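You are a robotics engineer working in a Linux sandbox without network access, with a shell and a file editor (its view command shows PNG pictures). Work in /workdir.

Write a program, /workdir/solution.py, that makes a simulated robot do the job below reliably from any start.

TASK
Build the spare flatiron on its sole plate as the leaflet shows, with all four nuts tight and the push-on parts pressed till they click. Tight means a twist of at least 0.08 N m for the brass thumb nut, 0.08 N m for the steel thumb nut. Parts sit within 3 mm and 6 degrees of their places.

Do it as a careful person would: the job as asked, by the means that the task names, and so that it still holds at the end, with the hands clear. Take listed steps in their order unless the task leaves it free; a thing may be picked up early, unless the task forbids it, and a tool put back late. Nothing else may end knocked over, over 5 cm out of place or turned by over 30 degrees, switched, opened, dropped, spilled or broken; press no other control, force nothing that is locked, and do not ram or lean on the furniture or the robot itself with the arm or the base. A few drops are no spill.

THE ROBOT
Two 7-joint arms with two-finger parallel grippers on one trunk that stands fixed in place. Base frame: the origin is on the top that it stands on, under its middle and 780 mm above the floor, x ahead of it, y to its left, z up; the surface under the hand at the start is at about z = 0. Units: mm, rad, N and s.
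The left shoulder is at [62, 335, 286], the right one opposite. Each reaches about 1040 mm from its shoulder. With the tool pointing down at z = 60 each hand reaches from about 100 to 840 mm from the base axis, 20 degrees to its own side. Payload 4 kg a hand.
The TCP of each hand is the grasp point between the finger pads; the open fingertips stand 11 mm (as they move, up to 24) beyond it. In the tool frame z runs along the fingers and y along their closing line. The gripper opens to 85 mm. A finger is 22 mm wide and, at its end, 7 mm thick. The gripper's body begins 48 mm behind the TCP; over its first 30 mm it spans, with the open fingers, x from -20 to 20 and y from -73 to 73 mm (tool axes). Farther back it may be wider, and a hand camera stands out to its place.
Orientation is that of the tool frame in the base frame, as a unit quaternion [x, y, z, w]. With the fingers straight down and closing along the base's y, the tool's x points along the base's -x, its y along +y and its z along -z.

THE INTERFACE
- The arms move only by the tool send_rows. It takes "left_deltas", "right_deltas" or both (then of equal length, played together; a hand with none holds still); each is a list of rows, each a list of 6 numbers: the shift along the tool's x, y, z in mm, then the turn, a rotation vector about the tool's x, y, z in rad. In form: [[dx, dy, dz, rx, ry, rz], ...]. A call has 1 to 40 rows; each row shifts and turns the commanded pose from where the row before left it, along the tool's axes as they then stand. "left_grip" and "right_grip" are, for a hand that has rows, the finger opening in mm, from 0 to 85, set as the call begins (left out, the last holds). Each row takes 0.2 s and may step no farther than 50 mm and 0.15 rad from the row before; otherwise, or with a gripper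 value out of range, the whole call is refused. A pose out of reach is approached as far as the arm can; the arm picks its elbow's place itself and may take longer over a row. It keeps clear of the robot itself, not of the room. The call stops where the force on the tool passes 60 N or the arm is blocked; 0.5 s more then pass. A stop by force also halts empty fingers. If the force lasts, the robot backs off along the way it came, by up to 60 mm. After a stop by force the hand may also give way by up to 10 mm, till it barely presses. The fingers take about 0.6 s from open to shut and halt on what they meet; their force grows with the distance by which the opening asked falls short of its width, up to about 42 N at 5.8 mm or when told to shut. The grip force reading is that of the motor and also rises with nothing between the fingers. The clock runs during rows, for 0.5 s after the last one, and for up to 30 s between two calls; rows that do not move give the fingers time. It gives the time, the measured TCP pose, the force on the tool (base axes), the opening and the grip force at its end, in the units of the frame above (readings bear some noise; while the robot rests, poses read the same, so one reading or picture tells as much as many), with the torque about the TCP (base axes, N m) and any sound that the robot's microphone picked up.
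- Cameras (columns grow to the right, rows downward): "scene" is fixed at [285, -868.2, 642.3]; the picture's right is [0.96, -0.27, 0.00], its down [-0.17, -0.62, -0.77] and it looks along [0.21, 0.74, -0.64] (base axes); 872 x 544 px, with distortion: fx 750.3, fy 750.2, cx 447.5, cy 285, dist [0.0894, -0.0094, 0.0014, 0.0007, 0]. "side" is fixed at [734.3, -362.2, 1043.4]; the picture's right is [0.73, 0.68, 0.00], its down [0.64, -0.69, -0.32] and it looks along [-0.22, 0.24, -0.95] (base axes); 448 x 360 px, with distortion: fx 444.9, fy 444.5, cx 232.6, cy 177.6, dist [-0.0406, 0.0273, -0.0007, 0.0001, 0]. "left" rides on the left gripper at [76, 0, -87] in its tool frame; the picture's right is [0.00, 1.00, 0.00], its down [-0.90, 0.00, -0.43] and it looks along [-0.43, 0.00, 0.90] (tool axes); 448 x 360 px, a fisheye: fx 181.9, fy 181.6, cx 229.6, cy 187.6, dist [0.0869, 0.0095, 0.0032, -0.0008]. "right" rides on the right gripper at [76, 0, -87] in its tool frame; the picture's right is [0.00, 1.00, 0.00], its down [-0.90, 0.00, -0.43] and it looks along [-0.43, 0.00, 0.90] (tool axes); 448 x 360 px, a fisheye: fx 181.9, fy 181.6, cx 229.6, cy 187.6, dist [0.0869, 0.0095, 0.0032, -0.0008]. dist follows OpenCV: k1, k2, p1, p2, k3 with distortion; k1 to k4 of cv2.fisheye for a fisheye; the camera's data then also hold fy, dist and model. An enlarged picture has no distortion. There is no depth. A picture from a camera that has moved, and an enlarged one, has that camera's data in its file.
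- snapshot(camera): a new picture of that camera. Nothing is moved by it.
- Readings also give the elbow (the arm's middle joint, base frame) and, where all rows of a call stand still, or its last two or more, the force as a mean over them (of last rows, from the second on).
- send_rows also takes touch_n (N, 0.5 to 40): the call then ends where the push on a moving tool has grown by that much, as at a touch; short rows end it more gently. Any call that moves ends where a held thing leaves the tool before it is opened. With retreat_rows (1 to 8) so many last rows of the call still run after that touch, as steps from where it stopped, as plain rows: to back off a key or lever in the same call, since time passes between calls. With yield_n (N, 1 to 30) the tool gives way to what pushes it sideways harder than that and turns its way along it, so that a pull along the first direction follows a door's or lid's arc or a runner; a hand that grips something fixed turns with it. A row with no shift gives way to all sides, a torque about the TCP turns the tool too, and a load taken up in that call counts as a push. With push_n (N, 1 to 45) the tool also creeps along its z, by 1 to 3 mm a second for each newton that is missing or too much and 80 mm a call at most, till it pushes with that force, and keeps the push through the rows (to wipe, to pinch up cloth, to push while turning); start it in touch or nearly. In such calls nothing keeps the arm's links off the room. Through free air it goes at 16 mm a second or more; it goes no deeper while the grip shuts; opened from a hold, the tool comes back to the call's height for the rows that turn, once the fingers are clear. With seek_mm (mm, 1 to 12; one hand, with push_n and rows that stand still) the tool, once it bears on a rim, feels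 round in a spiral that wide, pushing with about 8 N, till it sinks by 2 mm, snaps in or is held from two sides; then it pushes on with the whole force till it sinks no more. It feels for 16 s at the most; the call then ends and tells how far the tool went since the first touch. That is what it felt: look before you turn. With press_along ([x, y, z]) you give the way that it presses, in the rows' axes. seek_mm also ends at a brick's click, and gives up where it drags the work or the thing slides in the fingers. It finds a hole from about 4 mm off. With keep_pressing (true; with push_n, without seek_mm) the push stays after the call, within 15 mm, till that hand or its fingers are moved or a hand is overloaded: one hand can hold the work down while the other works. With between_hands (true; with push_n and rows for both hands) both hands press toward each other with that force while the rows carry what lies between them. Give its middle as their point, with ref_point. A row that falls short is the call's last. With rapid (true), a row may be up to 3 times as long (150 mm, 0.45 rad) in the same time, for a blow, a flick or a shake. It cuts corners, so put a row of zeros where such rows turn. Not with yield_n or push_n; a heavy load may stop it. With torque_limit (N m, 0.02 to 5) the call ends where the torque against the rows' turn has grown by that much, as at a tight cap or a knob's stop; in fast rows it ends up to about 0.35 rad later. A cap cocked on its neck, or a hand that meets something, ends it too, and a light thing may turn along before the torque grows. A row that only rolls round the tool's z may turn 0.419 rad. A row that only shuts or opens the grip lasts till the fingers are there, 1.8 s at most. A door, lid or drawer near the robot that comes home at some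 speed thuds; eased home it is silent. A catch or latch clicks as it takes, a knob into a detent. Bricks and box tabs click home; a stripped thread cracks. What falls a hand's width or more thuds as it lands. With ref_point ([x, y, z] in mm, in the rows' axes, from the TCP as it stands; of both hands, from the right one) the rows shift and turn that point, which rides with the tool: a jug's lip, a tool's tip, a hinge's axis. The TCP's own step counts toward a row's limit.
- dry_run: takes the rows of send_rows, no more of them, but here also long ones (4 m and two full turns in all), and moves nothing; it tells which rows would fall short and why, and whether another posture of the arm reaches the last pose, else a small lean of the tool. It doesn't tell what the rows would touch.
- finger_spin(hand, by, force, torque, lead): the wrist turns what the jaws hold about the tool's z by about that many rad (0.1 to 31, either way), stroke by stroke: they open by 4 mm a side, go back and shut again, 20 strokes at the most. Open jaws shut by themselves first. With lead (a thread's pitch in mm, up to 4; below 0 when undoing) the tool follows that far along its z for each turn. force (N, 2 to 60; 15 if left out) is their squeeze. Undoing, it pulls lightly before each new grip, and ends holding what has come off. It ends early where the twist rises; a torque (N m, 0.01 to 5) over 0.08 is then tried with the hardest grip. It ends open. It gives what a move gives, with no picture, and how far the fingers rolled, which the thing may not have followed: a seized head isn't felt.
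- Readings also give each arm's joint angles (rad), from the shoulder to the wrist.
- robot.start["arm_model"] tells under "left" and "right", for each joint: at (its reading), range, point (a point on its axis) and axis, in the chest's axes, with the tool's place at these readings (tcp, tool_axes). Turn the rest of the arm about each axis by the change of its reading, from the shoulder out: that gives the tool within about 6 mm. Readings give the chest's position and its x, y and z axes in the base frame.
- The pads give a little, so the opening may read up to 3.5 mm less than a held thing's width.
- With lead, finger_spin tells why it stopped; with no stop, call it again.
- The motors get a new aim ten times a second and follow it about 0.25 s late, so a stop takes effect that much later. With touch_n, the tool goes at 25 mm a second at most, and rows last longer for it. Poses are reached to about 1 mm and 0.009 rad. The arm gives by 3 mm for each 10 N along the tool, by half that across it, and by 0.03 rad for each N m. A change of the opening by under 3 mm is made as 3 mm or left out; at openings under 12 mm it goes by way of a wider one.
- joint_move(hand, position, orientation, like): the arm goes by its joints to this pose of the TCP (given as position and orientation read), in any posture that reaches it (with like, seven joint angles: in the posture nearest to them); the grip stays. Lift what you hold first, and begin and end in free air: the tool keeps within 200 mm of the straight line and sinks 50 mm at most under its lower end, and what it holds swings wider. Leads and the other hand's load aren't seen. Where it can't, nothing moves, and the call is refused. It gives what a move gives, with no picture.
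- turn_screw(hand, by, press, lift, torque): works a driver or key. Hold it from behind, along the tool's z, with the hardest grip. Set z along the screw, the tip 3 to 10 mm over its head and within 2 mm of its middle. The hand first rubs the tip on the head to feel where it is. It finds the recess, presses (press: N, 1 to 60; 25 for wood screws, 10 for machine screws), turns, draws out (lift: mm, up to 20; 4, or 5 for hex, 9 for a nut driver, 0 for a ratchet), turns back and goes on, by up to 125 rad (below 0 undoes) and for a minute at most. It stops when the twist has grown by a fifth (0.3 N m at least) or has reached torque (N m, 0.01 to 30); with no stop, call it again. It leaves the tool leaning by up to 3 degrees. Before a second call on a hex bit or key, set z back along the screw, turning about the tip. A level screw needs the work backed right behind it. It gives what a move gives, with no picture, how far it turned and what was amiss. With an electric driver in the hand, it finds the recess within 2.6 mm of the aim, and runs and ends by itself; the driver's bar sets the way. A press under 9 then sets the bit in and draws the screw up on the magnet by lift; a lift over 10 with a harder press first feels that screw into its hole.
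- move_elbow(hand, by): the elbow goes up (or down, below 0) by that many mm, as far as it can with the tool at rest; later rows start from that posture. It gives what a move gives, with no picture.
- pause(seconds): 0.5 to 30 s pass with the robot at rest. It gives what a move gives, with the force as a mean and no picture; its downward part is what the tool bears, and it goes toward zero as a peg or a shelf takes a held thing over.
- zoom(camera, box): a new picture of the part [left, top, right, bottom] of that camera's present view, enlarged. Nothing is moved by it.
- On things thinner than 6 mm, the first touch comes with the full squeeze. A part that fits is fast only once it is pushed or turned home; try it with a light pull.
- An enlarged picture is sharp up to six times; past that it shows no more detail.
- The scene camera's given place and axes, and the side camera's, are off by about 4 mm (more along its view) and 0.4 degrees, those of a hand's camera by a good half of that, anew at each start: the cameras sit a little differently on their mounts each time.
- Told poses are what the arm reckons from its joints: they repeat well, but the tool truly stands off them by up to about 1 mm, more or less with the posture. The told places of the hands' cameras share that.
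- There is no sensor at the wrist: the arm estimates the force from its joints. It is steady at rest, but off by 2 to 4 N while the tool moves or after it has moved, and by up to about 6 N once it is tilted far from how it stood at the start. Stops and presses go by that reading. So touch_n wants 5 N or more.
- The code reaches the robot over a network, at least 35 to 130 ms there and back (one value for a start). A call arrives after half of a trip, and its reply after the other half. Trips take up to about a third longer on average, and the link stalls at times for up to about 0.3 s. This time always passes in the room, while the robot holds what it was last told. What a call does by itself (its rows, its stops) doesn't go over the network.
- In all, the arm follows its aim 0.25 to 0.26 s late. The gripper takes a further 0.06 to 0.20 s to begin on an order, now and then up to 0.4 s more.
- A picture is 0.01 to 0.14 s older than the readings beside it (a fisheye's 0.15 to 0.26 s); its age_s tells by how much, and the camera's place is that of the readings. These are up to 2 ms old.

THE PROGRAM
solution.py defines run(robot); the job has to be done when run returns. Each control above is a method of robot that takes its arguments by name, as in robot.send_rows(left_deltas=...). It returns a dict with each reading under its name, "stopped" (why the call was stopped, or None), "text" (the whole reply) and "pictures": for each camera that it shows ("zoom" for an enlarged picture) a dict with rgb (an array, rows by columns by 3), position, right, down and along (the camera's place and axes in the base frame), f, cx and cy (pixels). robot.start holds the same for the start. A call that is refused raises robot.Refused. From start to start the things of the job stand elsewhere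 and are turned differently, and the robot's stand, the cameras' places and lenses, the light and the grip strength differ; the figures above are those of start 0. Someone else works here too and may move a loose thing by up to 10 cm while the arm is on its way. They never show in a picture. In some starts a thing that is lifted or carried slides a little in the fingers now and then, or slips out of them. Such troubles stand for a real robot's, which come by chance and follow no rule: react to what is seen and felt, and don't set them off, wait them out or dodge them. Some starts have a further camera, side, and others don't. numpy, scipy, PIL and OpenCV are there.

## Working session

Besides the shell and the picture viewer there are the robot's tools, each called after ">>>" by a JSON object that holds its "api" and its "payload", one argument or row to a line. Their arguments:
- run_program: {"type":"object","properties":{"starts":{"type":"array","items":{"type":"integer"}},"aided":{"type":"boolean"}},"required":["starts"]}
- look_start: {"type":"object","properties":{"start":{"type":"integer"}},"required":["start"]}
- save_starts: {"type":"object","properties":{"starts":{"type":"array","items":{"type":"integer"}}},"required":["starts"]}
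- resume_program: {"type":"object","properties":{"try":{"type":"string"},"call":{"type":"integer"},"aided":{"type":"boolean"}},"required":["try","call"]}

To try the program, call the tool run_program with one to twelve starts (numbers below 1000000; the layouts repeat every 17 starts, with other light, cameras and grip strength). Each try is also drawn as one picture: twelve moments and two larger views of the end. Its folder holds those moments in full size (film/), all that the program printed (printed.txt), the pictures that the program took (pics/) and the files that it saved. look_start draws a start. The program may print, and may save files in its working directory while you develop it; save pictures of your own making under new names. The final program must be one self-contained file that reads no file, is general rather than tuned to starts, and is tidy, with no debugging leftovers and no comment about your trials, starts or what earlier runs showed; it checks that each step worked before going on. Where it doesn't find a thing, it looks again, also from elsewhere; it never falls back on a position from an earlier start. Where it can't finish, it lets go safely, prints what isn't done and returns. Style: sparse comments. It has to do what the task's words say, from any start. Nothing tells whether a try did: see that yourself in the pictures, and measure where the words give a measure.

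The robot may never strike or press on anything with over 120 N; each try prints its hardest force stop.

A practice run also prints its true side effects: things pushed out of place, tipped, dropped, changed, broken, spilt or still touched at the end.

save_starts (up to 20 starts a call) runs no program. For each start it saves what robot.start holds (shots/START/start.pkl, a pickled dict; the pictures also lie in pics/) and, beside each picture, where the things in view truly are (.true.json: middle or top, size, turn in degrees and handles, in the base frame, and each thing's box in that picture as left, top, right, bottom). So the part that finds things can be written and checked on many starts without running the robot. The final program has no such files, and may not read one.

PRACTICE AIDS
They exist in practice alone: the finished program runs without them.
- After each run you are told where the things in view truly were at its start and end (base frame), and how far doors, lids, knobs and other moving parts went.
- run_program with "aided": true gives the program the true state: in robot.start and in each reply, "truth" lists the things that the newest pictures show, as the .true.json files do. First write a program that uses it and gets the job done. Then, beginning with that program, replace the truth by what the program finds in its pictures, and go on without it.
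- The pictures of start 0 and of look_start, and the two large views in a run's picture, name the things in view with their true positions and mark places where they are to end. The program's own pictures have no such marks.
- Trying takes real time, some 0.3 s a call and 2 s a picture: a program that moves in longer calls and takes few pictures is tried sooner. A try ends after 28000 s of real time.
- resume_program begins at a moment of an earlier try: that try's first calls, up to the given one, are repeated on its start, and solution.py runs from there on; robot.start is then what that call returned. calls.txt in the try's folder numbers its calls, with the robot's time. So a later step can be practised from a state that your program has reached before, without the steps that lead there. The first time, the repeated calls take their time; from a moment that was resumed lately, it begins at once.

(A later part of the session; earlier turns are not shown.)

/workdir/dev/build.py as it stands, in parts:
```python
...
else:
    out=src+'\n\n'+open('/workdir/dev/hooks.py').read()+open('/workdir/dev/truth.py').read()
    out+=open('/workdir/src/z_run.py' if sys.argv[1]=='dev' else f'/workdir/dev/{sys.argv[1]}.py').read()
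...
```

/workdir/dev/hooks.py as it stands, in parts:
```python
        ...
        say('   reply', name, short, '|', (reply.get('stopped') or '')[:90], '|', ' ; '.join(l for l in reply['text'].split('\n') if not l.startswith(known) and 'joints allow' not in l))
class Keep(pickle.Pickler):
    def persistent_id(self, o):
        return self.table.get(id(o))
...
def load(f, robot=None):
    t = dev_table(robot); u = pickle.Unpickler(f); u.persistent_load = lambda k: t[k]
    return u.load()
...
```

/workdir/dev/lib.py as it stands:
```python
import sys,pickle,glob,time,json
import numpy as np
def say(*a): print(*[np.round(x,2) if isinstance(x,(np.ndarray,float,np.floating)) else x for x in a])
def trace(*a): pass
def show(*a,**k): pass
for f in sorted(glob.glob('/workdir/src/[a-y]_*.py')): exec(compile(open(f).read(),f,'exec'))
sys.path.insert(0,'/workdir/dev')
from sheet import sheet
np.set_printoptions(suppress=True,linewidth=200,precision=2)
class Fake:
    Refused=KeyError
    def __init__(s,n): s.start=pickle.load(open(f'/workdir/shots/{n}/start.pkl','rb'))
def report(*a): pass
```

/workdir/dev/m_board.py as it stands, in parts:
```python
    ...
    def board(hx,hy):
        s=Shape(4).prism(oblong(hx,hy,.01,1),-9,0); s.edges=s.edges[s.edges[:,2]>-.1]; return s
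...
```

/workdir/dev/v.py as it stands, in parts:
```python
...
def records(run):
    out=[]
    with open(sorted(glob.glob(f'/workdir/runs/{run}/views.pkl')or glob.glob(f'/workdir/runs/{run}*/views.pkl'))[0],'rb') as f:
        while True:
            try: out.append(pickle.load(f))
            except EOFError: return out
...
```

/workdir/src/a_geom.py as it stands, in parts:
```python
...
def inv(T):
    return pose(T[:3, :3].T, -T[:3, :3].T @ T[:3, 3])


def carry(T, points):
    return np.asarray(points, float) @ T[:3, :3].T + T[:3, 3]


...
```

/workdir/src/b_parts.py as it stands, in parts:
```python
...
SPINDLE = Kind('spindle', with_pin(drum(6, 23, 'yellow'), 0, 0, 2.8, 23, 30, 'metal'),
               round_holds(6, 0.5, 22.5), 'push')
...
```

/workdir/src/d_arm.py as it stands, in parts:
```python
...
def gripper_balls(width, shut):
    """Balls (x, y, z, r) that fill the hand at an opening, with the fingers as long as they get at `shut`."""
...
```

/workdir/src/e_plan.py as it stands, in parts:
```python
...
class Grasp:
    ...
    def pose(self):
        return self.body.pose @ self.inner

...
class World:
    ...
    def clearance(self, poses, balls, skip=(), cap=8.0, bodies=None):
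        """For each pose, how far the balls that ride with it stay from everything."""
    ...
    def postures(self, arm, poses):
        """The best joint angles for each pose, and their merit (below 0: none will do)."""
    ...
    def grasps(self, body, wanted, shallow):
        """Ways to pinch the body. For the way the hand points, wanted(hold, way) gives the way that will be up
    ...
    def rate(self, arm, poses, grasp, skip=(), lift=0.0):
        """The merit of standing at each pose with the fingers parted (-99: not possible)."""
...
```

```bash
cd /workdir && cat src/f_find.py
```

```text
# Colours as they show when the board's wood shows as given here, and how far their lightness strays.
PAINTS = {'wood': (0.815, 0.66, 0.485, 0.3), 'red': (0.97, 0.32, 0.35, 0.4), 'brass': (0.69, 0.54, 0.2, 0.5),
          'yellow': (0.87, 0.72, 0.27, 0.4), 'brown': (0.55, 0.39, 0.31, 0.35), 'beige': (0.85, 0.77, 0.59, 0.35),
          'white': (0.95, 0.93, 0.85, 0.3), 'metal': (0.64, 0.62, 0.58, 0.6), 'black': (0.26, 0.255, 0.25, 0.55),
          'green': (0.34, 0.54, 0.33, 0.5), 'blue': (0.3, 0.47, 0.8, 0.45), 'orange': (0.93, 0.5, 0.18, 0.4),
          'grey': (0.52, 0.51, 0.51, 0.35)}
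GONE, POSSIBLE, LIKELY = 0.4, 0.47, 0.56


def likeness(tints, colour):
    light, *hue = tint(PAINTS[colour][:3])
    share = np.clip(tints[..., 1:] @ hue / (np.dot(hue, hue) + 1e-6), 0.6, 1.3)
    off = np.square(tints[..., 1:] - share[..., None] * hue).sum(-1) / (0.13 + 0.1 * np.linalg.norm(hue)) ** 2
    return 1 / (1 + off + np.square((tints[..., 0] - light) / PAINTS[colour][3]) / 2)


def balance(views, board):
    """Gains that bring the board's wood to its known colour."""
    points = carry(board, np.mgrid[-360:361:8, -150:151:8, 0:1].reshape(3, -1).T)
    seen = np.vstack([view.pick(view.rgb, view.project(points))[view.inside(view.project(points))] for view in views])
    return PAINTS['wood'][:3] / np.median(seen[woody(seen[None])[0]], 0)


def woody(rgb):
    hue, saturation, _ = cv2.split(cv2.cvtColor(rgb.astype(np.float32) / 255, cv2.COLOR_RGB2HSV))
    return (hue > 20) & (hue < 55) & (saturation > 0.25) & (saturation < 0.7)


def skin_in_sight(shape, eye):
    skin = shape.skin
    k = np.flatnonzero(np.sum(unit(eye - skin[:, :3]) * skin[:, 3:], 1) > 0.4)
    return k[~shape.blocks(skin[k, :3], eye) & (shape.colours[k] != '')]


def colour_match(shape, T, views, screens=()):
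    """How like its colours the shape's skin looks, each point in the view that suits it best."""
    best = np.full(len(shape.skin), np.nan)
    for view in views:
        k = skin_in_sight(shape, carry(inv(T), view.eye))
        k = k[view.shows(carry(T, shape.skin[k, :3]), screens)]
        for colour in set(shape.colours[k]):
            same = k[shape.colours[k] == colour]
            best[same] = np.fmax(best[same], likeness(view.tints(carry(T, shape.skin[same, :3])), colour))
    return float(np.nanmean(best)) if np.isfinite(best).any() else 0.0


@lru_cache(None)
def rests(kind):
    """The turns in which a part lies steadily on something level."""
    if kind.large and kind is not HANDLE:
        return [np.eye(3)]
    corners = kind.shape.corners - kind.shape.skin[:, :3].mean(0)
    downs = np.unique(ConvexHull(corners).equations[:, :3].round(3), axis=0)
    if kind.turns == 0:
        downs = np.c_[np.hypot(*downs[:, :2].T), 0 * downs[:, 0], downs[:, 2]]
    found = []
    for down in sorted(unit(downs), key=lambda d: (corners @ d).max()):
        R = swing(down, -Z)
        ways = (0, np.pi) if kind.turns == 0 else HEADINGS[::3]
        nearby = unit([(t * np.cos(a), t * np.sin(a), -1) for a in ways for t in (0.15, 0.3)]) @ R
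        if (corners @ nearby.T).max(0).min() > (corners @ down).max() and all(angle(R[2], F[2]) > 0.4 for F in found):
            found.append(R)
    return found


def at_rest(kind, R):
    """The nearest way for the part to rest on something level."""
    ups = [F[2] for F in rests(kind)]
    if kind.turns == 0:
        ups = [turn(Z, heading(R[2])) @ [np.hypot(*up[:2]), 0, up[2]] for up in ups]
    return swing(R @ max(ups, key=lambda up: up @ R[2]), Z) @ R


def resting(kind, R, place):
    """The pose with this turn that has the part's middle over the place and its underside on it."""
    return pose(R, np.r_[place[:2] - (R @ kind.middle)[:2], place[2] - (kind.shape.corners @ R[2]).min()])


def flipped(kind, T):
    return T @ pose(turn(X, np.pi), (0, 0, kind.size[2]))


class Stencil:
    """The level edges and the skin of a resting part as seen from above, round a point well inside its colour."""

    def __init__(self, kind, R, leaning):
        self.R, self.leaning = R, leaning
        shape, eye = kind.shape, kind.middle + 1e4 * R[2]
        k = shape.contour(eye)
        edges = shape.edges[k[np.abs(shape.edges[k, 3:6] @ R[2]) < 0.5]]
        points = edges[:, :3] @ R.T
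        chosen = well_spread(points[:, :2], 36)
        k = skin_in_sight(shape, eye)
        self.colour = max(set(shape.colours[k]), key=list(shape.colours[k]).count)
        skin = shape.skin[k[shape.colours[k] == self.colour], :3] @ R.T
        inner = np.linalg.norm(skin[:, None, :2] - points[:, :2], axis=-1).min(1)
        anchor = skin[np.argmax(np.minimum(inner, 8) - 0.05 * np.linalg.norm(skin - skin.mean(0), axis=1))]
        self.origin = np.r_[anchor[:2], (shape.corners @ R[2]).min()]
        self.height = anchor[2] - self.origin[2]
        self.points, self.skin = points[chosen] - self.origin, thinned(skin, 12) - self.origin
        self.ways = heading((edges[chosen, 3:6] @ R.T).T) + np.pi / 2
        along = np.cos(self.ways - np.angle(np.exp(2j * self.ways).sum()) / 2) ** 2
        self.shares = np.c_[along / along.sum(), (1 - along) / (1 - along).sum()]
        self.span = np.linalg.norm(self.points[:, :2], axis=1).max()
        self.round = kind.turns == 0 and abs(R[2, 2]) > 0.99


@lru_cache(None)
def stencils(kind):
    found = [Stencil(kind, R, False) for R in rests(kind)]
    for flat in found[:3 if kind.turns == 0 else 1]:
        axes = (Y,) if flat.round else (Y, -Y) if kind.turns == 0 else (Y, -Y, X, -X)
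        found += [Stencil(kind, turn(axis, min(0.42, 9 / kind.radius)) @ flat.R, True) for axis in axes]
    return found


class Sweep:
    """Edge directions and the least glaring colour that the views show, at each point of a grid over the board."""

    def __init__(self, views, screens, frame, low, high, cell):
        self.frame, self.low, self.cell = frame, np.array(low, float), np.array([cell, cell, 2 * cell])
        xs, ys, zs = (np.arange(a, b, s) for a, b, s in zip(low, high, self.cell))
        self.plane = np.stack(np.meshgrid(xs, ys, [0.0], indexing='ij'), -1)[:, :, 0]
        size = len(zs), len(xs), len(ys)
        self.edges, count = np.zeros(size + (2,), np.float32), np.zeros(size + (1,), np.float32)
        self.tints = np.full(size + (3,), 9, np.float32)
        for view in views:
            image = tint(cv2.GaussianBlur(view.rgb * view.gains, (0, 0), cell / view.grain(view.subject) / 2.7))
            for k, z in enumerate(zs):
                i, j = 8 * np.argwhere(view.inside(view.project(carry(frame, self.plane[::8, ::8] + z * Z)))).T
                if len(i) < 4:
                    continue
                box = k, slice(max(0, i.min() - 8), i.max() + 8), slice(max(0, j.min() - 8), j.max() + 8)
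                uv = view.project(carry(frame, self.plane[box[1:]] + z * Z))
                tints = view.pick(image, uv)
                seen = view.inside(uv)[..., None] & (view.pick(view.mask(screens, frame[2, 3] + z), uv) == 0)
                gx, gy = (cv2.Sobel(tints, -1, a, b, scale=1 / 8) for a, b in ((0, 1), (1, 0)))
                xx, yy, xy = (cv2.GaussianBlur(g.sum(-1), (0, 0), 0.7) for g in (gx * gx, gy * gy, gx * gy))
                self.edges[box] += seen * np.stack([xx - yy, 2 * xy], -1) / (xx + yy + 0.04 ** 2)[..., None]
                count[box] += seen
                self.tints[box] = np.where(seen & (tints[..., :1] < self.tints[box][..., :1]), tints, self.tints[box])
        self.edges /= np.maximum(count, 1.5)
        self.strength = np.linalg.norm(self.edges, axis=-1)

    def floors(self, bodies):
        """For each cell, the layer at which the table or the bodies on it end."""
        floor = np.zeros(self.plane.shape[:2], np.uint8)
        for body in bodies:
            for piece in body.shape.pieces(inv(self.frame) @ body.pose):
                piece = (piece - self.low) / self.cell
                mask = cv2.fillConvexPoly(0 * floor, cv2.convexHull(piece[:, 1::-1].round().astype(np.int32)), 1)
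                floor = np.maximum(floor, mask * np.uint8(np.clip(round(piece[:, 2].max()), 0, 255)))
        return floor

    def heights(self, floor, point, radius):
        """The heights at which a part of this size may rest at the point."""
        middle = (carry(inv(self.frame), point) - self.low)[:2] / self.cell[0]
        low, high = (np.clip(middle + d / self.cell[0], 0, np.subtract(floor.shape, 1)).astype(int) for d in (-radius, radius))
        layers = [int(k) for k, _ in Counter(floor[low[0]:high[0] + 1, low[1]:high[1] + 1].ravel()).most_common(2)]
        return self.frame[2, 3] + self.low[2] + self.cell[2] * np.unique(layers + [np.mean(layers)])

    def scores(self, stencil, paint, cells, yaw):
        """How well the stencil fits at each cell, by its colour and its edges in their weaker direction."""
        strides = np.array([paint.shape[2], 1, paint[0].size])
        edge, skin = (cells[:, None] + np.round(p @ turn(Z, -yaw) / self.cell).astype(int) @ strides
                      for p in (stencil.points, stencil.skin))
        ways = np.c_[np.cos(2 * (stencil.ways + yaw)), np.sin(2 * (stencil.ways + yaw))]
        ways = (ways[..., None] * stencil.shares[:, None]).reshape(-1, 2).astype(np.float32)
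        outline = self.edges.reshape(-1, 2).take(edge, 0, mode='clip').reshape(len(cells), -1) @ ways
        return outline.min(1) * (0.2 + paint.take(skin, mode='clip').mean(1))

    def find(self, kind, floor, allowed):
        """The likeliest poses of such a part, resting on the floor or leaning on its steps."""
        paints = {colour: likeness(self.tints, colour).astype(np.float32) for colour in {s.colour for s in stencils(kind)}}
        found, layers = [], np.arange(len(self.tints))
        for stencil in stencils(kind):
            paint, k = paints[stencil.colour], layers[:, None, None]
            window = (2 * int(0.7 * stencil.span / self.cell[0]) + 1,) * 2
            low, high = (grow(floor, np.ones(window)) for grow in (cv2.erode, cv2.dilate))
            free = (k >= low) & (k <= low + 1) & (high > low + 1) if stencil.leaning else (k == floor) | (k == high)
            top = np.minimum(layers + int(round(stencil.height / self.cell[2])), layers[-1])
            busy = np.array([cv2.blur(strength, window) - np.linalg.norm(cv2.blur(edges, window), axis=-1)
                             for strength, edges in zip(self.strength, self.edges)])
            hope = ((paint * busy)[top] * free * allowed).ravel()
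            n = 1 if stencil.round else int(np.pi * stencil.span / self.cell[0] / 1.2)
            cells = np.flatnonzero(hope > 0.01)
            cells = cells[np.argsort(-hope[cells])[:6000 if stencil.leaning else 100000 if stencil.round else 20000]]
            if not len(cells):
                continue
            scores = np.array([self.scores(stencil, paint, cells, a * 2 * np.pi / n) for a in range(n)])
            places = np.transpose(np.unravel_index(cells, paint.shape))[:, [1, 2, 0]] * self.cell + self.low
            for _ in range(6):
                a, k = np.unravel_index(scores.argmax(), scores.shape)
                T = self.frame @ pose(turn(Z, a * 2 * np.pi / n), places[k]) @ pose(stencil.R, -stencil.origin)
                found.append((scores[a, k], T))
                scores[:, np.linalg.norm(places[:, :2] - places[k, :2], axis=1) < stencil.span] = -1
        poses = []
        for score, T in sorted(found, key=lambda f: -f[0]):
            twins = sum(np.linalg.norm((carry(T, kind.middle) - carry(F, kind.middle))[:2]) < 0.6 * kind.radius for F in poses)
            if score > 0.15 and twins < 2 + 2 * kind.large:
                poses.append(T)
        return poses[:8 if kind.large else 22]


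def overlap(a, b):
    """The share of either body that lies inside the other."""
    if np.linalg.norm(a.middle - b.middle) > a.kind.radius + b.kind.radius:
        return 0.0
    shares = []
    for p, q in ((a, b), (b, a)):
        skin = thinned(p.shape.skin, 200)
        shares.append(np.mean(q.shape.distance(carry(inv(q.pose) @ p.pose, skin[:, :3] - 1.5 * skin[:, 3:])) < 0))
    return max(shares)


def judged(kind, T, views, screens):
    """The body at this pose, rated by its edges in their weakest direction, the contrast across them and its colours."""
    body, rows = Body(kind, T), [np.zeros((0, 6))]
    for view in views:
        points, normals, _, weight, worth = edge_gaps(kind.shape, T, [view], 0.8, screens)
        if len(points):
            step = np.square(view.tints(points + 1.2 * normals) - view.tints(points - 1.2 * normals)).sum(1)
            rows.append(np.c_[normals, weight, worth, step / (step + 0.15 ** 2)])
    normals, (weight, worth, contrast) = np.vstack(rows)[:, :3], np.vstack(rows)[:, 3:].T
    if len(worth) > 10:
        whole, borne = ((normals.T * w) @ normals + 0.02 * w.sum() * np.eye(3) for w in (worth, worth * weight))
        weakest = np.linalg.eigvals(np.linalg.solve(whole, borne)).real.min()
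        colour, lean = colour_match(kind.shape, T, views, screens), angle(at_rest(kind, T[:3, :3])[2], T[2, :3])
        sunk = -min(shape.distance(carry(inv(F) @ T, thinned(kind.shape.corners, 80))).min() for shape, F, _ in screens)
        body.score = 0.4 * weakest + 0.25 * colour + 0.35 * np.average(contrast, weights=worth) - 0.1 * min(lean, 0.4) - 0.03 * np.clip(sunk - 1.2, 0, 5)
        body.evidence = body.score + 0.3 * worth @ weight / worth.sum() + 0.06 * np.log(worth.sum() / len(views))
    return body


def showing(views, point, border):
    return [view for view in views if view.inside(view.project(point), border / view.grain(point))]


def upside_down(body, views):
    """Whether the socket shows at the other end than the pose has it; None if no view shows an end."""
    kind, votes = body.kind, []
    rim = Shape(0.3).mark(circle(kind.socket), 0, side=-1)
    for view in views:
        facing = unit(view.eye - body.middle) @ body.pose[:3, 2]
        T = flipped(kind, body.pose) if facing > 0 else body.pose
        if abs(facing) > 0.45 and view.shows(carry(T, rim.edges[:, :3])).mean() > 0.7:
            T = fit(kind.shape, T, [view], (1.5, 1, 0.7, 0.5), [1, 1, 1, 0.01, 0.01, 0.01])
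            votes.append(facing * (support(rim, T, [view]) - 0.35))
            say('  end', kind.name, facing, support(rim, T, [view]))  #dev
    return sum(votes) > 0 if votes else None


def refined(body, views, screens, floors, reach):
    """The pose that fits the pictures: resting level on one of the floors, unless they show the part leaning."""
    kind, lean = body.kind, min(0.2, 4 / body.kind.radius)
    reaches = [r for r in (6, 4.5, 3, 2, 1.5, 1, 0.7) if r <= reach]
    free = fit(kind.shape, body.pose, views, reaches, [3, 3, 2, lean, lean, 0.2], screens=screens)
    best = support(kind.shape, free, views, screens) - 0.06, free
    for T in (free, body.pose):
        R, middle = at_rest(kind, T[:3, :3]), carry(T, kind.middle)
        T = min((resting(kind, R, np.r_[middle[:2], z]) for z in floors), key=lambda L: abs(carry(L, kind.middle) - middle)[2])
        T = fit(kind.shape, T, views, reaches[-5:] + [0.5], [3, 3, 0.5, 1e-4, 1e-4, 0.2], screens=screens)
        best = max(best, (support(kind.shape, T, views, screens), T), key=lambda b: b[0])
    T = best[1]
    if kind.turns:
        return T
    R = swing(body.pose[:3, 2], T[:3, 2]) @ body.pose[:3, :3]
    return pose(R, carry(T, kind.middle) - R @ kind.middle)


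def turned_over(kind, place, views, heights):
    """The few poses, of all in which such a part can rest near the place, whose edges best meet the pictures'."""
    step, span = 0.9 + kind.radius / 25, 4 + 0.45 * kind.radius
    shifts = np.array([(x, y, z - heights[0]) for x in np.arange(-span, span, step) for y in np.arange(-span, span, step)
                       for z in heights if np.hypot(x, y) < span])
    slides, found = [(view.project(place + shifts) - view.project(place))[:, None] for view in views], []
    for stencil in [s for s in stencils(kind) if len(heights) > 1 or not s.leaning]:
        n = 1 if stencil.round else int(8 + 1.3 * kind.radius)
        for yaw in np.arange(n) * 2 * np.pi / n:
            T, score = resting(kind, turn(Z, yaw) @ stencil.R, np.r_[place[:2], heights[0]]), np.zeros(len(shifts))
            for view, slide in zip(views, slides):
                e = kind.shape.edges[kind.shape.contour(carry(inv(T), view.eye), 70)]
                points = carry(T, e[:, :3])
                double = view.across(points, e[:, 3:6] @ T[:3, :3].T)[1]
                t = view.pick(view.tensor(0.45 * step / view.grain(place)), view.project(points) + slide)
                score += np.mean(np.maximum(np.sum(t[..., :2] * double, -1), 0) / (t[..., 2] + 0.04 ** 2), 1)
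            found.append((score.max(), moved(T, shifts[score.argmax()])))
    return [T for _, T in sorted(found, key=lambda f: -f[0])[:6 + len(heights)]]


def candidates(kind, poses, focus, views, screens, heights, most):
    """The best fits of such a part at the focus and at the likeliest places among these poses."""
    lean, found, places = min(0.2, 4 / kind.radius), [], []

    def tried(T):
        near, reaches = showing(views, carry(T, kind.middle), -kind.radius / 2), (6,) * kind.large + (3, 3, 2, 1.5, 1, 1)
        return judged(kind, fit(kind.shape, T, near, reaches, [3, 3, 2, lean, lean, 0.2], screens=screens), near, screens)

    rough = sorted(map(tried, poses), key=lambda b: -b.score)
    for place in focus + [b.middle for b in rough if b.score > 0.4]:
        if len(places) < most + len(focus) and all(np.linalg.norm(place - p) > 0.6 * kind.radius for p in places):
            places.append(place)
            rivals = [b for b in rough if np.linalg.norm(b.middle - place) < 0.6 * kind.radius]
            if kind.large:
                poses = [b.pose @ pose(turn(Z, np.pi)) for b in rivals[:1]]
            else:
                poses = turned_over(kind, place, showing(views, place, 0)[:3], heights(place, kind.radius))
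            found.append(max(rivals + [tried(T) for T in poses], key=lambda b: b.evidence))
    return found


def search(views, world, kinds, region, hints=(), focus=(), bar=LIKELY):
    """Finds parts of these kinds in a region of the board's frame; gives them and the runners-up."""
    board, found, leads, local = world.board, [], [], len(views) <= 2
    for large, cell, height in ((True, 3, 90), (False, 1.5, 45)):
        others, options = [board] + world.bodies + found, []
        wanted = [kind for kind in kinds if kind.large == large and not (large and focus)]
        if not wanted:
            continue
        height += local * max(carry(inv(board.pose) @ b.pose, b.shape.corners)[:, 2].max() for b in others)
        screens = [(b.shape, b.pose, -1) for b in others]
        sweep = Sweep(views, screens, board.pose, (*region[0], -BOARD_THICKNESS), (*region[1], height), cell)
        floor, allowed = sweep.floors(others), local or large or sweep.floors(others[1:]) == 0
        most = 1 if focus else 2 if large else 4 if local else 7
        for kind in wanted:
            poses = sweep.find(kind, floor, allowed) + [b.pose for b in hints if b.kind is kind]
            options += candidates(kind, poses, list(focus), views, screens, partial(sweep.heights, floor), most)
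        search.options = getattr(search, 'options', []) + options  #dev
        for body in sorted(options, key=lambda b: (b.score < bar, -b.evidence)):
            clashes = [b for b in world.bodies + found + leads if overlap(body, b) > 0.1]
            if body.score < POSSIBLE or any(b in others or b.kind is body.kind for b in clashes):
                continue
            if body.score < bar or any(b in clashes or large and b.kind is body.kind for b in found):
                leads.append(body)
            else:
                body.pose = refined(body, showing(views, body.middle, -body.kind.radius / 2), screens, world.floors, 2)
                found.append(body)
    return found, leads


def find_board(views):
    """The board's rough pose: the oblong of wood that has the sole plate in its place."""
    cell, half, corner = 4, 108, np.array([-400, -1000, BOARD_THICKNESS])
    grid = corner + cell * np.stack(np.mgrid[:450, :500, :1], -1)[:, :, 0]
    votes, count = np.zeros(grid.shape[:2], np.float32), 0
    for view in views:
        uv = view.project(grid)
        seen = view.inside(uv) & ((grid - view.eye) @ view.camera[:3, 2] > 0)
        votes += seen * (2 * woody(view.pick(view.rgb, uv)) - 1)
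        count += seen
    votes /= np.maximum(count, 1)
    best = -np.inf, None
    for yaw in rad(np.arange(0, 360, 1.5)):
        R, pattern = turn(Z, yaw), np.zeros((2 * half + 1,) * 2, np.float32)
        for line, weight in ((oblong(*BOARD_HALF + 20, 1), -1), (oblong(*BOARD_HALF, 1), 1), (SOLE_LINE + SOLE_PLACE[:2, 3], -3)):
            cv2.fillConvexPoly(pattern, (line @ R[1::-1, :2].T / cell + half).round().astype(np.int32), weight)
        _, score, _, (j, i) = cv2.minMaxLoc(cv2.matchTemplate(votes, pattern, cv2.TM_CCORR))
        best = max(best, (score / np.prod(2 * BOARD_HALF / cell), pose(R, grid[i + half, j + half])), key=lambda b: b[0])
    say('board', best[0], best[1][:3, 3], np.degrees(heading(best[1][:3, 0])))  #dev
    return best[1] if best[0] > 0.15 else None
```

```bash
cd /workdir && cat src/c_view.py | sed -n '1,115p'; for s in 3 16; do echo "######## $s"; grep  "TROUBLE\|sight\|pins \[" runs/022_start$s/log.txt | grep -v "views #" | sed -n '5,9p' | cut -c1-160; done
```

```text
OPPONENT = np.array([[0.33, 0.34, 0.33], [1.0, -1.0, 0.0], [0.45, 0.45, -0.9]], np.float32)
FAINT = 0.02


class View:
    """A picture with its camera's pose and the bodies that may hide things in it."""

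    def __init__(self, picture, camera, screens=()):
        self.rgb = picture['rgb']
        self.f, self.cx, self.cy = picture['f'], picture['cx'], picture['cy']
        self.fy, self.dist = picture.get('fy', self.f), picture.get('dist')
        self.fisheye = picture.get('model') == 'fisheye'
        self.camera, self.screens = camera, list(screens)
        self.cache = {}

    @property
    def eye(self):
        return self.camera[:3, 3]

    def project(self, points):
        q = (np.asarray(points, float) - self.eye) @ self.camera[:3, :3]
        if self.fisheye:
            r = np.maximum(np.hypot(q[..., 0], q[..., 1]), 1e-9)
            a = np.arctan2(r, q[..., 2])
            k = a * np.polyval(np.r_[self.dist[::-1], 1], a * a) / r
        else:
            k = 1 / np.maximum(q[..., 2], 1e-3)
            if self.dist is not None:
                r2 = np.minimum((q[..., 0] ** 2 + q[..., 1] ** 2) * k * k, 2)
                k = k * (1 + self.dist[0] * r2 + self.dist[1] * r2 * r2)
        return np.stack([self.cx + self.f * k * q[..., 0], self.cy + self.fy * k * q[..., 1]], -1)

    def inside(self, uv, border=3):
        h, w = self.rgb.shape[:2]
        return ((uv[..., 0] > border) & (uv[..., 0] < w - 1 - border)
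                & (uv[..., 1] > border) & (uv[..., 1] < h - 1 - border))

    def shows(self, points, screens=()):
        seen = self.inside(self.project(points))
        for shape, T, margin in self.screens + list(screens):
            back = inv(T)
            local, eye = carry(back, points[seen]), carry(back, self.eye)
            low, high = shape.bounds
            rays = local - eye
            t = np.clip(rays @ ((low + high) / 2 - eye) / np.sum(rays * rays, 1), 0, 1)
            near = np.linalg.norm(eye + t[:, None] * rays - (low + high) / 2, axis=1) < np.linalg.norm(high - low) / 2 + 2
            if near.any():
                seen[np.flatnonzero(seen)[near]] = ~shape.blocks(local[near], eye, margin)
        return seen

    def mask(self, screens, level):
        """Where in the picture this level is hidden by what stands higher."""
        mask = np.zeros(self.rgb.shape[:2] + (1,), np.uint8)
        for shape, T, _ in self.screens + screens:
            for piece in shape.pieces(T):
                if piece[:, 2].max() > level + 2:
                    outline = np.clip(self.project(np.maximum(piece, [-np.inf, -np.inf, level])), -2e4, 2e4)
                    cv2.fillConvexPoly(mask, cv2.convexHull(outline.round().astype(np.int32)), 1)
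        return mask

    def grain(self, point):
        """Millimetres per pixel at the point."""
        ray = point - self.eye
        slant = 1 if self.fisheye else max(unit(ray) @ self.camera[:3, 2], 0.3) ** 1.5
        return np.linalg.norm(ray) * slant / self.f

    @staticmethod
    def pick(image, uv):
        flat = np.clip(uv.reshape(-1, 2), -9, 9000).astype(np.float32)
        n = len(flat)
        flat = np.resize(flat, (n // 512 + 1, 512, 2))
        out = cv2.remap(image, flat, None, cv2.INTER_LINEAR, borderMode=cv2.BORDER_REPLICATE)
        return out.reshape(-1, image.shape[2])[:n].reshape(uv.shape[:-1] + (-1,))

    def tensor(self, blur):
        """Colour gradients as (xx - yy, 2 xy, xx + yy), per blur length."""
        blur = float(2 ** (np.round(2 * np.log2(np.clip(blur, 1, 8))) / 2))
        if blur not in self.cache:
            tone = cv2.GaussianBlur(self.rgb.astype(np.float32), (0, 0), blur)
            tone = cv2.transform(np.log(tone + 40), OPPONENT)
            gx, gy = (cv2.Sobel(tone, -1, a, b, scale=(blur + 0.5) / 8) for a, b in ((1, 0), (0, 1)))
            xx, yy, xy = (cv2.transform(g, np.ones((1, 3))) for g in (gx * gx, gy * gy, gx * gy))
            self.cache[blur] = cv2.merge([xx - yy, 2 * xy, xx + yy])
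        return self.cache[blur]

    def tints(self, points):
        if 'soft' not in self.cache:
            self.cache['soft'] = cv2.GaussianBlur(self.rgb, (0, 0), max(0.8, 0.35 / self.grain(self.subject)))
        return tint(self.pick(self.cache['soft'], self.project(points)) * self.gains)

    def across(self, points, tangents):
        """Directions across edges: in space, and as doubled angles in the picture."""
        normals = unit(np.cross(tangents, points - self.eye))
        t = unit(self.project(points + 0.1 * tangents) - self.project(points))
        return normals, np.c_[t[:, 1] ** 2 - t[:, 0] ** 2, -2 * t[:, 0] * t[:, 1]]

    def feel(self, points, tangents, reach):
        """For each edge point: its normal, the way to the best edge along it, and its strength."""
        normals, double = self.across(points, tangents)
        grain = self.grain(points.mean(0))
        blur = max(1.0, reach / grain / 9)
        step = blur * grain * 0.7
        k = int(np.ceil(reach / step)) + 1
        s = np.arange(-k, k + 1) * step
        t = self.pick(self.tensor(blur), self.project(points[:, None] + s[:, None] * normals[:, None]))
        aligned = np.sum(t[..., :2] * double[:, None], -1)
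        g = np.sqrt(np.maximum(aligned + t[..., 2], 0))
        strength = (np.maximum(aligned, 0) / (t[..., 2] + FAINT ** 2))[:, 1:-1]
        strength = strength * ((g[:, 1:-1] >= g[:, :-2]) & (g[:, 1:-1] > g[:, 2:]))
        merit = strength * np.exp(-(s[1:-1] / reach) ** 2) * (g[:, 1:-1] + 1e-6) ** 0.25
        i, j = np.arange(len(points)), merit.argmax(1)
        a, b, c = g[i, j], g[i, j + 1], g[i, j + 2]
        fine = np.clip((a - c) / np.minimum(a - 2 * b + c, -1e-9) / 2, -0.5, 0.5)
######## 3
[182 281s] sight [array([ 0., 38., -0.]), array([-38., -38.,  -0.])] [1. 1.] 33.07 13
[187 289s] pins [-0.32  1.   -0.57] [-0. -0.  0.] 0.39 2
[201 310s] TROUBLE left brass nut it is not on its pins
[237 398s] TROUBLE left brass nut the fingers did not close on the part
[270 486s] TROUBLE left brass nut the fingers did not close on the part
######## 16
[206 367s] sight [array([ -0., -38.,  -0.]), array([-38.,  38.,   0.])] [1. 1.] 33.26 16
[210 374s] TROUBLE left brass nut the hand fell short
[214 380s] TROUBLE left brass nut the part left the fingers
[260 509s] sight [array([ -0., -38.,  -0.]), array([-38.,  38.,   0.])] [1. 1.] 33.16 16
[265 517s] pins [ 0.29 -0.3  -0.08] [-0. -0. -0.] 0.09 2
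```

```bash
cd /workdir && grep -v "views #\|  end \|  held\|sight\|nut truth" runs/022_start9/log.txt | awk '/===== spacer/{f=1} f' | head -50 | cut -c1-200 | sed 's/  */ /g'
```

```text
[421 909s] ===== spacer real 3165 cpu 215
[433 940s] close 2 spacer:79/t180 | leads bulb:58 steel:54 cpu 230
[441 992s] measure spacer [0.13 0.36 0.44] [ 0. -0. -0.] [np.float64(0.85)] 0.0
[441 992s] plan True right w 14 tool [ 0. 0. -1.] tips 1.0 merit 4.01 lean 0.01 goal [ 0.7 0.71 -0. -0. -0. -1. ]
[444 999s] grip 13.3 41.1 [ 0.1 -2.5 0.1] [-0.1 -0.03 0.22]
[449 1008s] pins [ 0.69 -0.28 0.04] [-0. -0. -0.] 0.71 2
[453 1016s] touch [0.02 0.45 0.3 ] [-0.4 -1.9 -0.4]
[460 1023s] inspect [ 0.28 -0. 0.48] [-0.43 0.86 0.06] 0.8
[460 1023s] ===== thermostat real 3357 cpu 232
[472 1056s] close 2 | leads bulb:54 spindle:49 cpu 257
[609 1357s] survey [501.91 -50.29 8.81] 45.02 0.74 0.46 [1.03 0.98 1.03]
[609 1357s] review 30 deck:79/t0 handle:76/t91 cover:67/t0 knob:77/t0 lamp_cap:73/t90 thermostat:67/t0 steel_nut:71/t0 terminal_block:68/t0 cord_sleeve:69/t96 spindle:71/t90 fuse:64/t0 bulb:66/t90 st
[623 1422s] close 2 thermostat:76/t0 | leads bulb:68 sleeve:56 fuse:55 block:48 spindle:49 cpu 373
[631 1474s] measure thermostat [-0.43 0.11 0.84] [-0. 0. -0.01] [np.float64(0.81)] 0.0
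[631 1474s] plan True right w 18 tool [-0. -0. -1.] tips 1.0 merit 6.61 lean 0.01 goal [-0.7 -0.71 0. -0. -0. -1. ]
[634 1480s] grip 17.9 41.4 [ 0.6 -2.4 -0.4] [-0.18 0.39 0.08]
[639 1489s] pins [0.53 0.48 0.5 ] [-0. -0. -0.68] 0.76 2
[643 1497s] touch [0.32 0.37 0.23] [ 0.2 -1.7 1.3]
[650 1505s] inspect [0.6 0.32 0.26] [-0.74 0.58 0.27] 0.88
[650 1505s] ===== spindle real 4226 cpu 375
[662 1548s] close 2 spindle:75/t90 | leads cpu 386
[662 1548s] TROUBLE spindle there is no way to grasp it
[673 1602s] review 2 spindle:72/t90 | leads cpu 389
[682 1635s] close 2 spindle:77/t90 | leads steel:49 cpu 401
[682 1635s] TROUBLE spindle there is no way to grasp it
[693 1672s] review 2 spindle:73/t90 | leads cpu 404
[869 2054s] survey [502.28 -49.96 9.09] 45.03 0.69 0.52 [1.02 0.98 1.02]
```

```bash
cd /workdir && export OMP_NUM_THREADS=1 && grep "review 16" runs/022_start9/log.txt; grep "review 30" runs/022_start9/log.txt; cat dev/data.py; cat > /tmp/q.py <<'EOF'
exec(open('/workdir/dev/data.py').read())
R=records('022_start9')
for i,r in enumerate(R):
    t=[x for x in (r['truth'] or []) if 'thermostat' in x['name'] or 'spindle' in x['name']]
    if i in (0,10,20,26,27,28,29,30,36,37,38,39): print(i,r['tag'],r['call'],[(x['name'][:8],x['centre'],x['yaw'],x['tilt']) for x in t])
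EOF
python3 /tmp/q.py
```

```text
[89 124s] review 16  deck:81/t0 heating_element:80/t0 handle:78/t91 pressure_plate:78/t0 cover:64/t3 brass_nut:79/t0 knob:74/t180 lamp_cap:75/t90 spacer:75/t180 brass_nut:77/t0 terminal_block:68/t0 spindle:72/t90 steel_nut:70/t0 steel_nut:68/t0 bulb:73/t15!FAR467 cord_sleeve:69/t96 fuse:64/t0 bulb:66/t90 bulb:60/t3!FAR450 | leads thermostat:66 cpu 141
[609 1357s] review 30  deck:79/t0 handle:76/t91 cover:67/t0 knob:77/t0 lamp_cap:73/t90 thermostat:67/t0 steel_nut:71/t0 terminal_block:68/t0 cord_sleeve:69/t96 spindle:71/t90 fuse:64/t0 bulb:66/t90 steel_nut:62/t0 | leads cpu 351
exec(open('/workdir/dev/v.py').read()); exec(open('/workdir/dev/truth.py').read())
STARTS=(0,2,4,5,6,7,8,10,11,13,14,15)
def survey_data(n):
    V=[v for r in records(f'018_start{n}/../018_start{n}') for v in thaw(r)[0]]
    B0=pickle.load(open(f'/workdir/runs/018_start{n}/truth.pkl','rb'))[1]@shift(0,-7.5,0)
    return V,fit(BOARD.shape,B0,V,(4,3,2,1,1),[3,3,.3,1e-4,1e-4,.01])
0 review 89 [('blue the', [379.0, -366.0, 18.0], 7.0, 0), ('yellow s', [232.0, -316.0, 6.0], 117.0, 90)]
10 pick brass nut 176 [('blue the', [379.0, -366.0, 18.0], 7.0, 0), ('yellow s', [232.0, -316.0, 6.0], 117.0, 90)]
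20 pick brass nut 325 [('blue the', [379.0, -366.0, 18.0], 7.0, 0), ('yellow s', [232.0, -316.0, 6.0], 117.0, 90)]
26 close 433 [('blue the', [379.0, -366.0, 18.0], 7.0, 0), ('yellow s', [232.0, -316.0, 6.0], 117.0, 90)]
27 pick spacer 441 [('blue the', [379.0, -366.0, 18.0], 7.0, 0), ('yellow s', [232.0, -316.0, 6.0], 117.0, 90)]
28 pins spacer 449 [('blue the', [379.0, -366.0, 18.0], 7.0, 0), ('yellow s', [232.0, -316.0, 6.0], 117.0, 90)]
29 held spacer 451 [('blue the', [379.0, -366.0, 18.0], 7.0, 0), ('yellow s', [232.0, -316.0, 6.0], 117.0, 90)]
30 inspect spacer 460 [('blue the', [379.0, -366.0, 18.0], 7.0, 0), ('yellow s', [232.0, -316.0, 6.0], 117.0, 90)]
36 held thermostat 641 [('blue the', [484.0, -20.0, 58.0], 44.0, 0), ('yellow s', [232.0, -316.0, 6.0], 117.0, 90)]
37 inspect thermostat 650 [('blue the', [484.0, -19.0, 44.0], 45.0, 1), ('yellow s', [232.0, -316.0, 6.0], 117.0, 90)]
38 close 662 [('blue the', [484.0, -19.0, 44.0], 45.0, 1), ('yellow s', [232.0, -316.0, 6.0], 117.0, 90)]
39 review 673 [('blue the', [484.0, -19.0, 44.0], 45.0, 1), ('yellow s', [232.0, -316.0, 6.0], 117.0, 90)]
```

```bash
cd /workdir && sed -n '95,219p' src/b_parts.py
```

```text
    return shape.mark(circle(4.3, 24), 0, side=-1).mark(circle(4.3, 24), 37.7)


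def make_handle():
    a = np.linspace(0, np.pi / 2, 4)
    section = [*zip(1 - np.sin(a), 50.3 - 6.3 * np.cos(a)), *zip(1 - np.cos(a), 57.6 + 6.3 * np.sin(a))]
    shape = Shape(1.2).loft([ring(oblong(73.7 - 6.3 * i, 12.1 - 6.3 * i, 6.5 - 6.3 * i), z) for i, z in section], 'red')
    for x in (56, -56):
        shape.lathe([(13.2, 0), (13.2, 13), (10.9, 29), (9.9, 34)], 'red', shift(x, 0, 0))
        shape.lathe([(9.9, 24), (10.9, 29), (11.7, 46), (9.7, 50)], 'red', shift(x, 0, 0))
        shape.mark(circle(9, 24), 0, x, side=-1)
    shape.lathe([(9, 61), (9, 64.8)], 'black', shift(-58, 0, 0)).lathe([(10.45, 61), (10.45, 65)], 'red', shift(54, 0, 0))
    shape.lathe([(6.1, 63.5), (6.1, 68)], 'brass', shift(54, 0, 0))
    return with_pin(with_pin(shape, -58, 0, 2.85, 63, 75.8, 'black'), 54, 0, 1.95, 66, 74, 'brass')


class Hold:
    """A way to pinch a part: the closing line (None: any across its axis) and the patch that the pads meet."""

    def __init__(self, line, width, low, high):
        self.line, self.width = line, width
        spans = [np.linspace(a, b, max(1, int(round(b - a)) + 1)) for a, b in zip(low, high)]
        self.patch = np.stack(np.meshgrid(*spans), -1).reshape(-1, 3)
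        self.middle = self.patch.mean(0)


def round_holds(r, z0, z1, length=0):
    holds = [Hold(None, 2 * r, (0, 0, z0), (0, 0, z1))]
    if length:
        holds.append(Hold(Z, length, (-0.6 * r, -0.6 * r, length / 2), (0.6 * r, 0.6 * r, length / 2)))
    return holds


class Kind:
    """fit: 'loose', 'push' or 'screw'. turns: how many ways round it goes on (0: any).

    socket: the radius of the rim that tells the underside, where both ends have the same outline.
    """

    def __init__(self, name, shape, holds, fit='loose', turns=0, socket=0.0):
        self.name, self.shape, self.holds = name, shape, holds
        self.fit, self.turns, self.socket = fit, turns, socket
        low, high = shape.bounds
        self.middle, self.size = (low + high) / 2, high - low
        self.radius = np.linalg.norm(shape.corners - self.middle, axis=1).max()
        self.large = bool(self.radius > 40)
        points = np.vstack([shape.corners, shape.skin[:, :3]])
        self.balls = np.c_[points, np.zeros(len(points))][well_spread(points, 120 if self.large else 40)]


SOLE = Kind('sole plate', make_sole(), [], turns=1)
BOARD = Kind('board', Shape(4).prism(oblong(*BOARD_HALF, 0.1, 1), -BOARD_THICKNESS, 0, 'wood'), [], turns=2)
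JIG = Kind('fittings', make_fittings(), [], turns=1)
ELEMENT = Kind('heating element', with_holes(Shape(1.2).prism(PLATE_LINE, 0, 4, 'beige'), 4, PLATE_HOLES),
               [Hold(Y, 56, (-33, 0, 0), (-13, 0, 4))], turns=1)
PLATE = Kind('pressure plate', with_holes(Shape(1.2).prism(PLATE_LINE, 0, 7, 'black'), 7, PLATE_HOLES),
             [Hold(Y, 56, (-33, 0, 0), (-13, 0, 7))], turns=1)
BRASS = Kind('brass nut', make_nut(8, 10, 'brass'), round_holds(8, 0.5, 9.5, 10), 'screw', socket=3.85)
STEEL = Kind('steel nut', make_nut(8.5, 12, 'metal'), round_holds(8.5, 0.5, 11.5, 12), 'screw', socket=3.85)
SPACER = Kind('spacer', drum(7.1, 8, 'white', 3.55, 3.55), round_holds(7, 0.5, 7.5, 8))
THERMOSTAT = Kind('thermostat', make_thermostat(),
                  [Hold(Y, 18, (-3, 0, 0), (17, 0, 8)), Hold(X, 38, (8, -7, 0), (8, 7, 8))], turns=1)
SPINDLE = Kind('spindle', with_pin(drum(6, 23, 'yellow'), 0, 0, 2.8, 23, 30, 'metal'),
               round_holds(6, 0.5, 22.5), 'push')
BLOCK = Kind('terminal block', make_block(),
             [Hold(Y, 42, (-6, 0, 0), (6, 0, 12)), Hold(X, 16, (0, -10, 0), (0, 10, 12))], turns=2)
FUSE = Kind('fuse', drum(6, 13.6, 'green', bottom=2.6).lathe([(4.4, 12), (4.4, 14)]),
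            round_holds(6, 0.5, 13.5, 14), 'push', socket=2.6)
COVER = Kind('cover', make_cover(), [Hold(Y, 58, (-33, 0, 34), (-13, 0, 40))], turns=1)
DECK = Kind('deck', with_holes(Shape(1.2).prism(DECK_LINE, 0, 9, 'red'), 9, [(56, 0, 3.45), (-56, 0, 3.45), (0, 0, 7.1)]),
            [Hold(Y, 58, (-33, 0, 0), (-13, 0, 9))], turns=1)
KNOB = Kind('knob', drum(17.9, 12, 'black'), round_holds(18, 0.5, 11.5, 12), 'push', socket=3.6)
HANDLE = Kind('handle', make_handle(),
              [Hold(Y, 24, (-10, 0, 49), (10, 0, 59)), Hold(Z, 20, (-10, -7, 54), (10, 7, 54)),
               Hold(X, 26.4, (56, 0, 0), (56, 0, 14)), Hold(X, 26.4, (-56, 0, 0), (-56, 0, 14))], 'push', turns=1)
BULB = Kind('bulb', make_bulb(), round_holds(6, 0.5, 11), 'push')
SLEEVE = Kind('cord sleeve', make_sleeve(), round_holds(8, 0.5, 14), 'push')
CAP = Kind('lamp cap', drum(9.45, 24.2, 'orange', bottom=7.6), round_holds(9.5, 0.5, 23.5, 24), 'push', socket=7.6)


class Step:
    """A part, the earlier step whose part takes it (None: the sole), and its seat and pin tops in that one's frame."""

    def __init__(self, kind, host, seat, pins):
        self.kind, self.host, self.seat, self.pins = kind, host, shift(*seat), np.array(pins, float)
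        self.rise = self.pins[:, 2].max() - seat[2]


LONG_STUDS = [(56, 0, 59.6), (-56, 0, 59.6)]
LEAFLET = {
    'element': Step(ELEMENT, None, (0, 0, 0), LONG_STUDS),
    'plate': Step(PLATE, None, (0, 0, 4), LONG_STUDS),
    'left brass nut': Step(BRASS, None, (-30, 19, 11), [(-30, 19, 21.5)]),
    'right brass nut': Step(BRASS, None, (-30, -19, 11), [(-30, -19, 21.5)]),
    'spacer': Step(SPACER, None, (0, 0, 11), [(0, 0, 25)]),
    'thermostat': Step(THERMOSTAT, None, (0, 0, 19), [(0, 0, 25), (18, 0, 26)]),
    'spindle': Step(SPINDLE, 'thermostat', (0, 0, 11), [(0, 0, 18)]),
    'block': Step(BLOCK, None, (-78.5, 0, 0), [(-78.5, 13, 10), (-78.5, -13, 10)]),
    'fuse': Step(FUSE, 'block', (0, 0, 12.4), [(0, 0, 19)]),
    'cover': Step(COVER, None, (0, 0, 0), LONG_STUDS),
    'deck': Step(DECK, None, (0, 0, 40), LONG_STUDS),
    'front steel nut': Step(STEEL, None, (56, 0, 49), [(56, 0, 59.6)]),
    'rear steel nut': Step(STEEL, None, (-56, 0, 49), [(-56, 0, 59.6)]),
    'knob': Step(KNOB, 'spindle', (0, 0, 23), [(0, 0, 30)]),
    'handle': Step(HANDLE, 'deck', (0, 0, 9), [(56, 0, 21), (-56, 0, 21)]),
    'bulb': Step(BULB, 'handle', (54, 0, 68), [(54, 0, 74)]),
    'sleeve': Step(SLEEVE, 'handle', (-58, 0, 64.8), [(-58, 0, 75.8)]),
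    'cap': Step(CAP, 'bulb', (0, 0, -3), [(0, 0, 16.8)]),
}


class Body:
    """A thing in the room. score and evidence tell how well pictures bore it out, sure that it needs no closer look."""

    def __init__(self, kind, T):
        self.kind, self.shape, self.pose = kind, kind.shape, T
        self.score, self.evidence, self.sure = 0.0, 0.0, False

    @property
    def middle(self):
        return carry(self.pose, self.kind.middle)

    @property
    def tilt(self):
        return angle(self.pose[:3, 2], Z)
```

```bash
cd /workdir && export OMP_NUM_THREADS=1 && cat dev/v.py | head -30; cat > /tmp/q.py <<'EOF'
exec(open('/workdir/dev/data.py').read())
import io
src=open('/workdir/dev/hooks.py').read()
exec(src[src.index('class Keep'):src.index('def show')])
B=load(open('/workdir/runs/022_start9/state_0650_spindle.pkl','rb'),Fake(9))
R=records('022_start9')
body=[b for b in B.loose if b.kind is SPINDLE][0]
print(body.middle, R[38]['bodies'][0][1].round(2))
body.pose=R[38]['bodies'][0][1]
print('board frame',carry(inv(B.world.board.pose),carry(body.pose,[(0,0,0),(0,0,23),(0,0,30)])))
print([(b.kind.name,np.linalg.norm(b.middle-body.middle).round()) for b in B.loose if np.linalg.norm(b.middle-body.middle)<100])
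W=B.world
gs=W.grasps(body,lambda h,w:Z,0); print(len(gs))
for arm in W.arms:
    P=np.array([g.pose for g in gs]); m=W.rate(arm,P,gs[0]); pm=W.postures(arm,P)[1]
    print(arm.side,(m>-50).sum(),(pm>0).sum())
    for g,a,b in zip(gs,m,pm):
        if arm.side=='right' and b>0: print(g.pose[:3,2].round(2),g.pose[:3,1].round(2),round(g.merit,1),round(a,1),round(b,2),W.clearance(g.pose[None],gripper_balls(22,12),bodies=[W.board]),W.clearance(g.pose[None],gripper_balls(22,12),[W.board]))
EOF
python3 /tmp/q.py | head -50
```

```text
"""v.py RUN cols scale "records" [n]: draws logged views with the fitted outlines -> pics/s.png (n: no outlines)"""
exec(open('/workdir/dev/lib.py').read())
def records(run):
    out=[]
    with open(sorted(glob.glob(f'/workdir/runs/{run}/views.pkl')or glob.glob(f'/workdir/runs/{run}*/views.pkl'))[0],'rb') as f:
        while True:
            try: out.append(pickle.load(f))
            except EOFError: return out
def thaw(r):
    def scr(L,w=85): return [(finger_screen(round(w)) if n=='fingers' else globals()[n].shape,T,m) for n,T,m in L]
    vs=[]
    for d in r['views']:
        v=View(dict(d,rgb=cv2.imdecode(d['png'],1)),d['camera'],scr(d['screens'],d['width'])); v.tool,v.width,v.side=d['tool'],d['width'],d['side']; v.gains=d.get('gains'); v.subject=d.get('subject') if d.get('subject') is not None else v.eye-v.camera[:3,2]*v.eye[2]/v.camera[2,2]; vs.append(v)
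    return vs,[(globals()[n],T) for n,T in r['bodies']],scr([s for s in r['screens'] if s[0]!='fingers'])
def draw(v,bodies,screens=(),label='',most=260,colour=(0,255,0)):
    im=v.rgb[...,::-1].copy()
    for k,T in bodies:
        for u in v.project(visible_edges(k.shape,T,v,[s for s in screens if s[0] is not k.shape or not np.allclose(s[1],T,atol=3)],most)[0]): cv2.circle(im,tuple(np.round(u*16).astype(int)),12,colour,-1,cv2.LINE_AA,4)
    cv2.putText(im,label,(3,16),0,0.55,(255,255,0),1); return im
if __name__=='__main__' and sys.argv[0].endswith('/v.py'):
    R=records(sys.argv[1]); ims=[]
    sel=sys.argv[4]
    for i in (eval(sel) if sel[0] in '[r' and sel[1] not in 'ie' else [i for i,r in enumerate(R) if sel in r['tag']]):
        vs,b,s=thaw(R[i]); ims+=[draw(v,b if len(sys.argv)<6 else [],s,f"{i} {R[i]['tag']}") for v in vs]
    sheet(ims,'/workdir/pics/s.png',int(sys.argv[2]),float(sys.argv[3])); print(len(ims))
[ 231.65 -317.29    5.91] [[  -0.01   -0.86   -0.51  239.69]
 [  -0.     -0.51    0.86 -329.48]
 [  -1.      0.01    0.      5.51]
 [   0.      0.      0.      1.  ]]
board frame [[-382.83  -11.84   -3.34]
 [-377.04   10.42   -3.34]
 [-375.27   17.19   -3.34]]
[('spindle', np.float64(0.0))]
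0Traceback (most recent call last):
  File "/tmp/q.py", line 15, in <module>
    P=np.array([g.pose for g in gs]); m=W.rate(arm,P,gs[0]); pm=W.postures(arm,P)[1]
                                                     ~~^^^
IndexError: list index out of range
```

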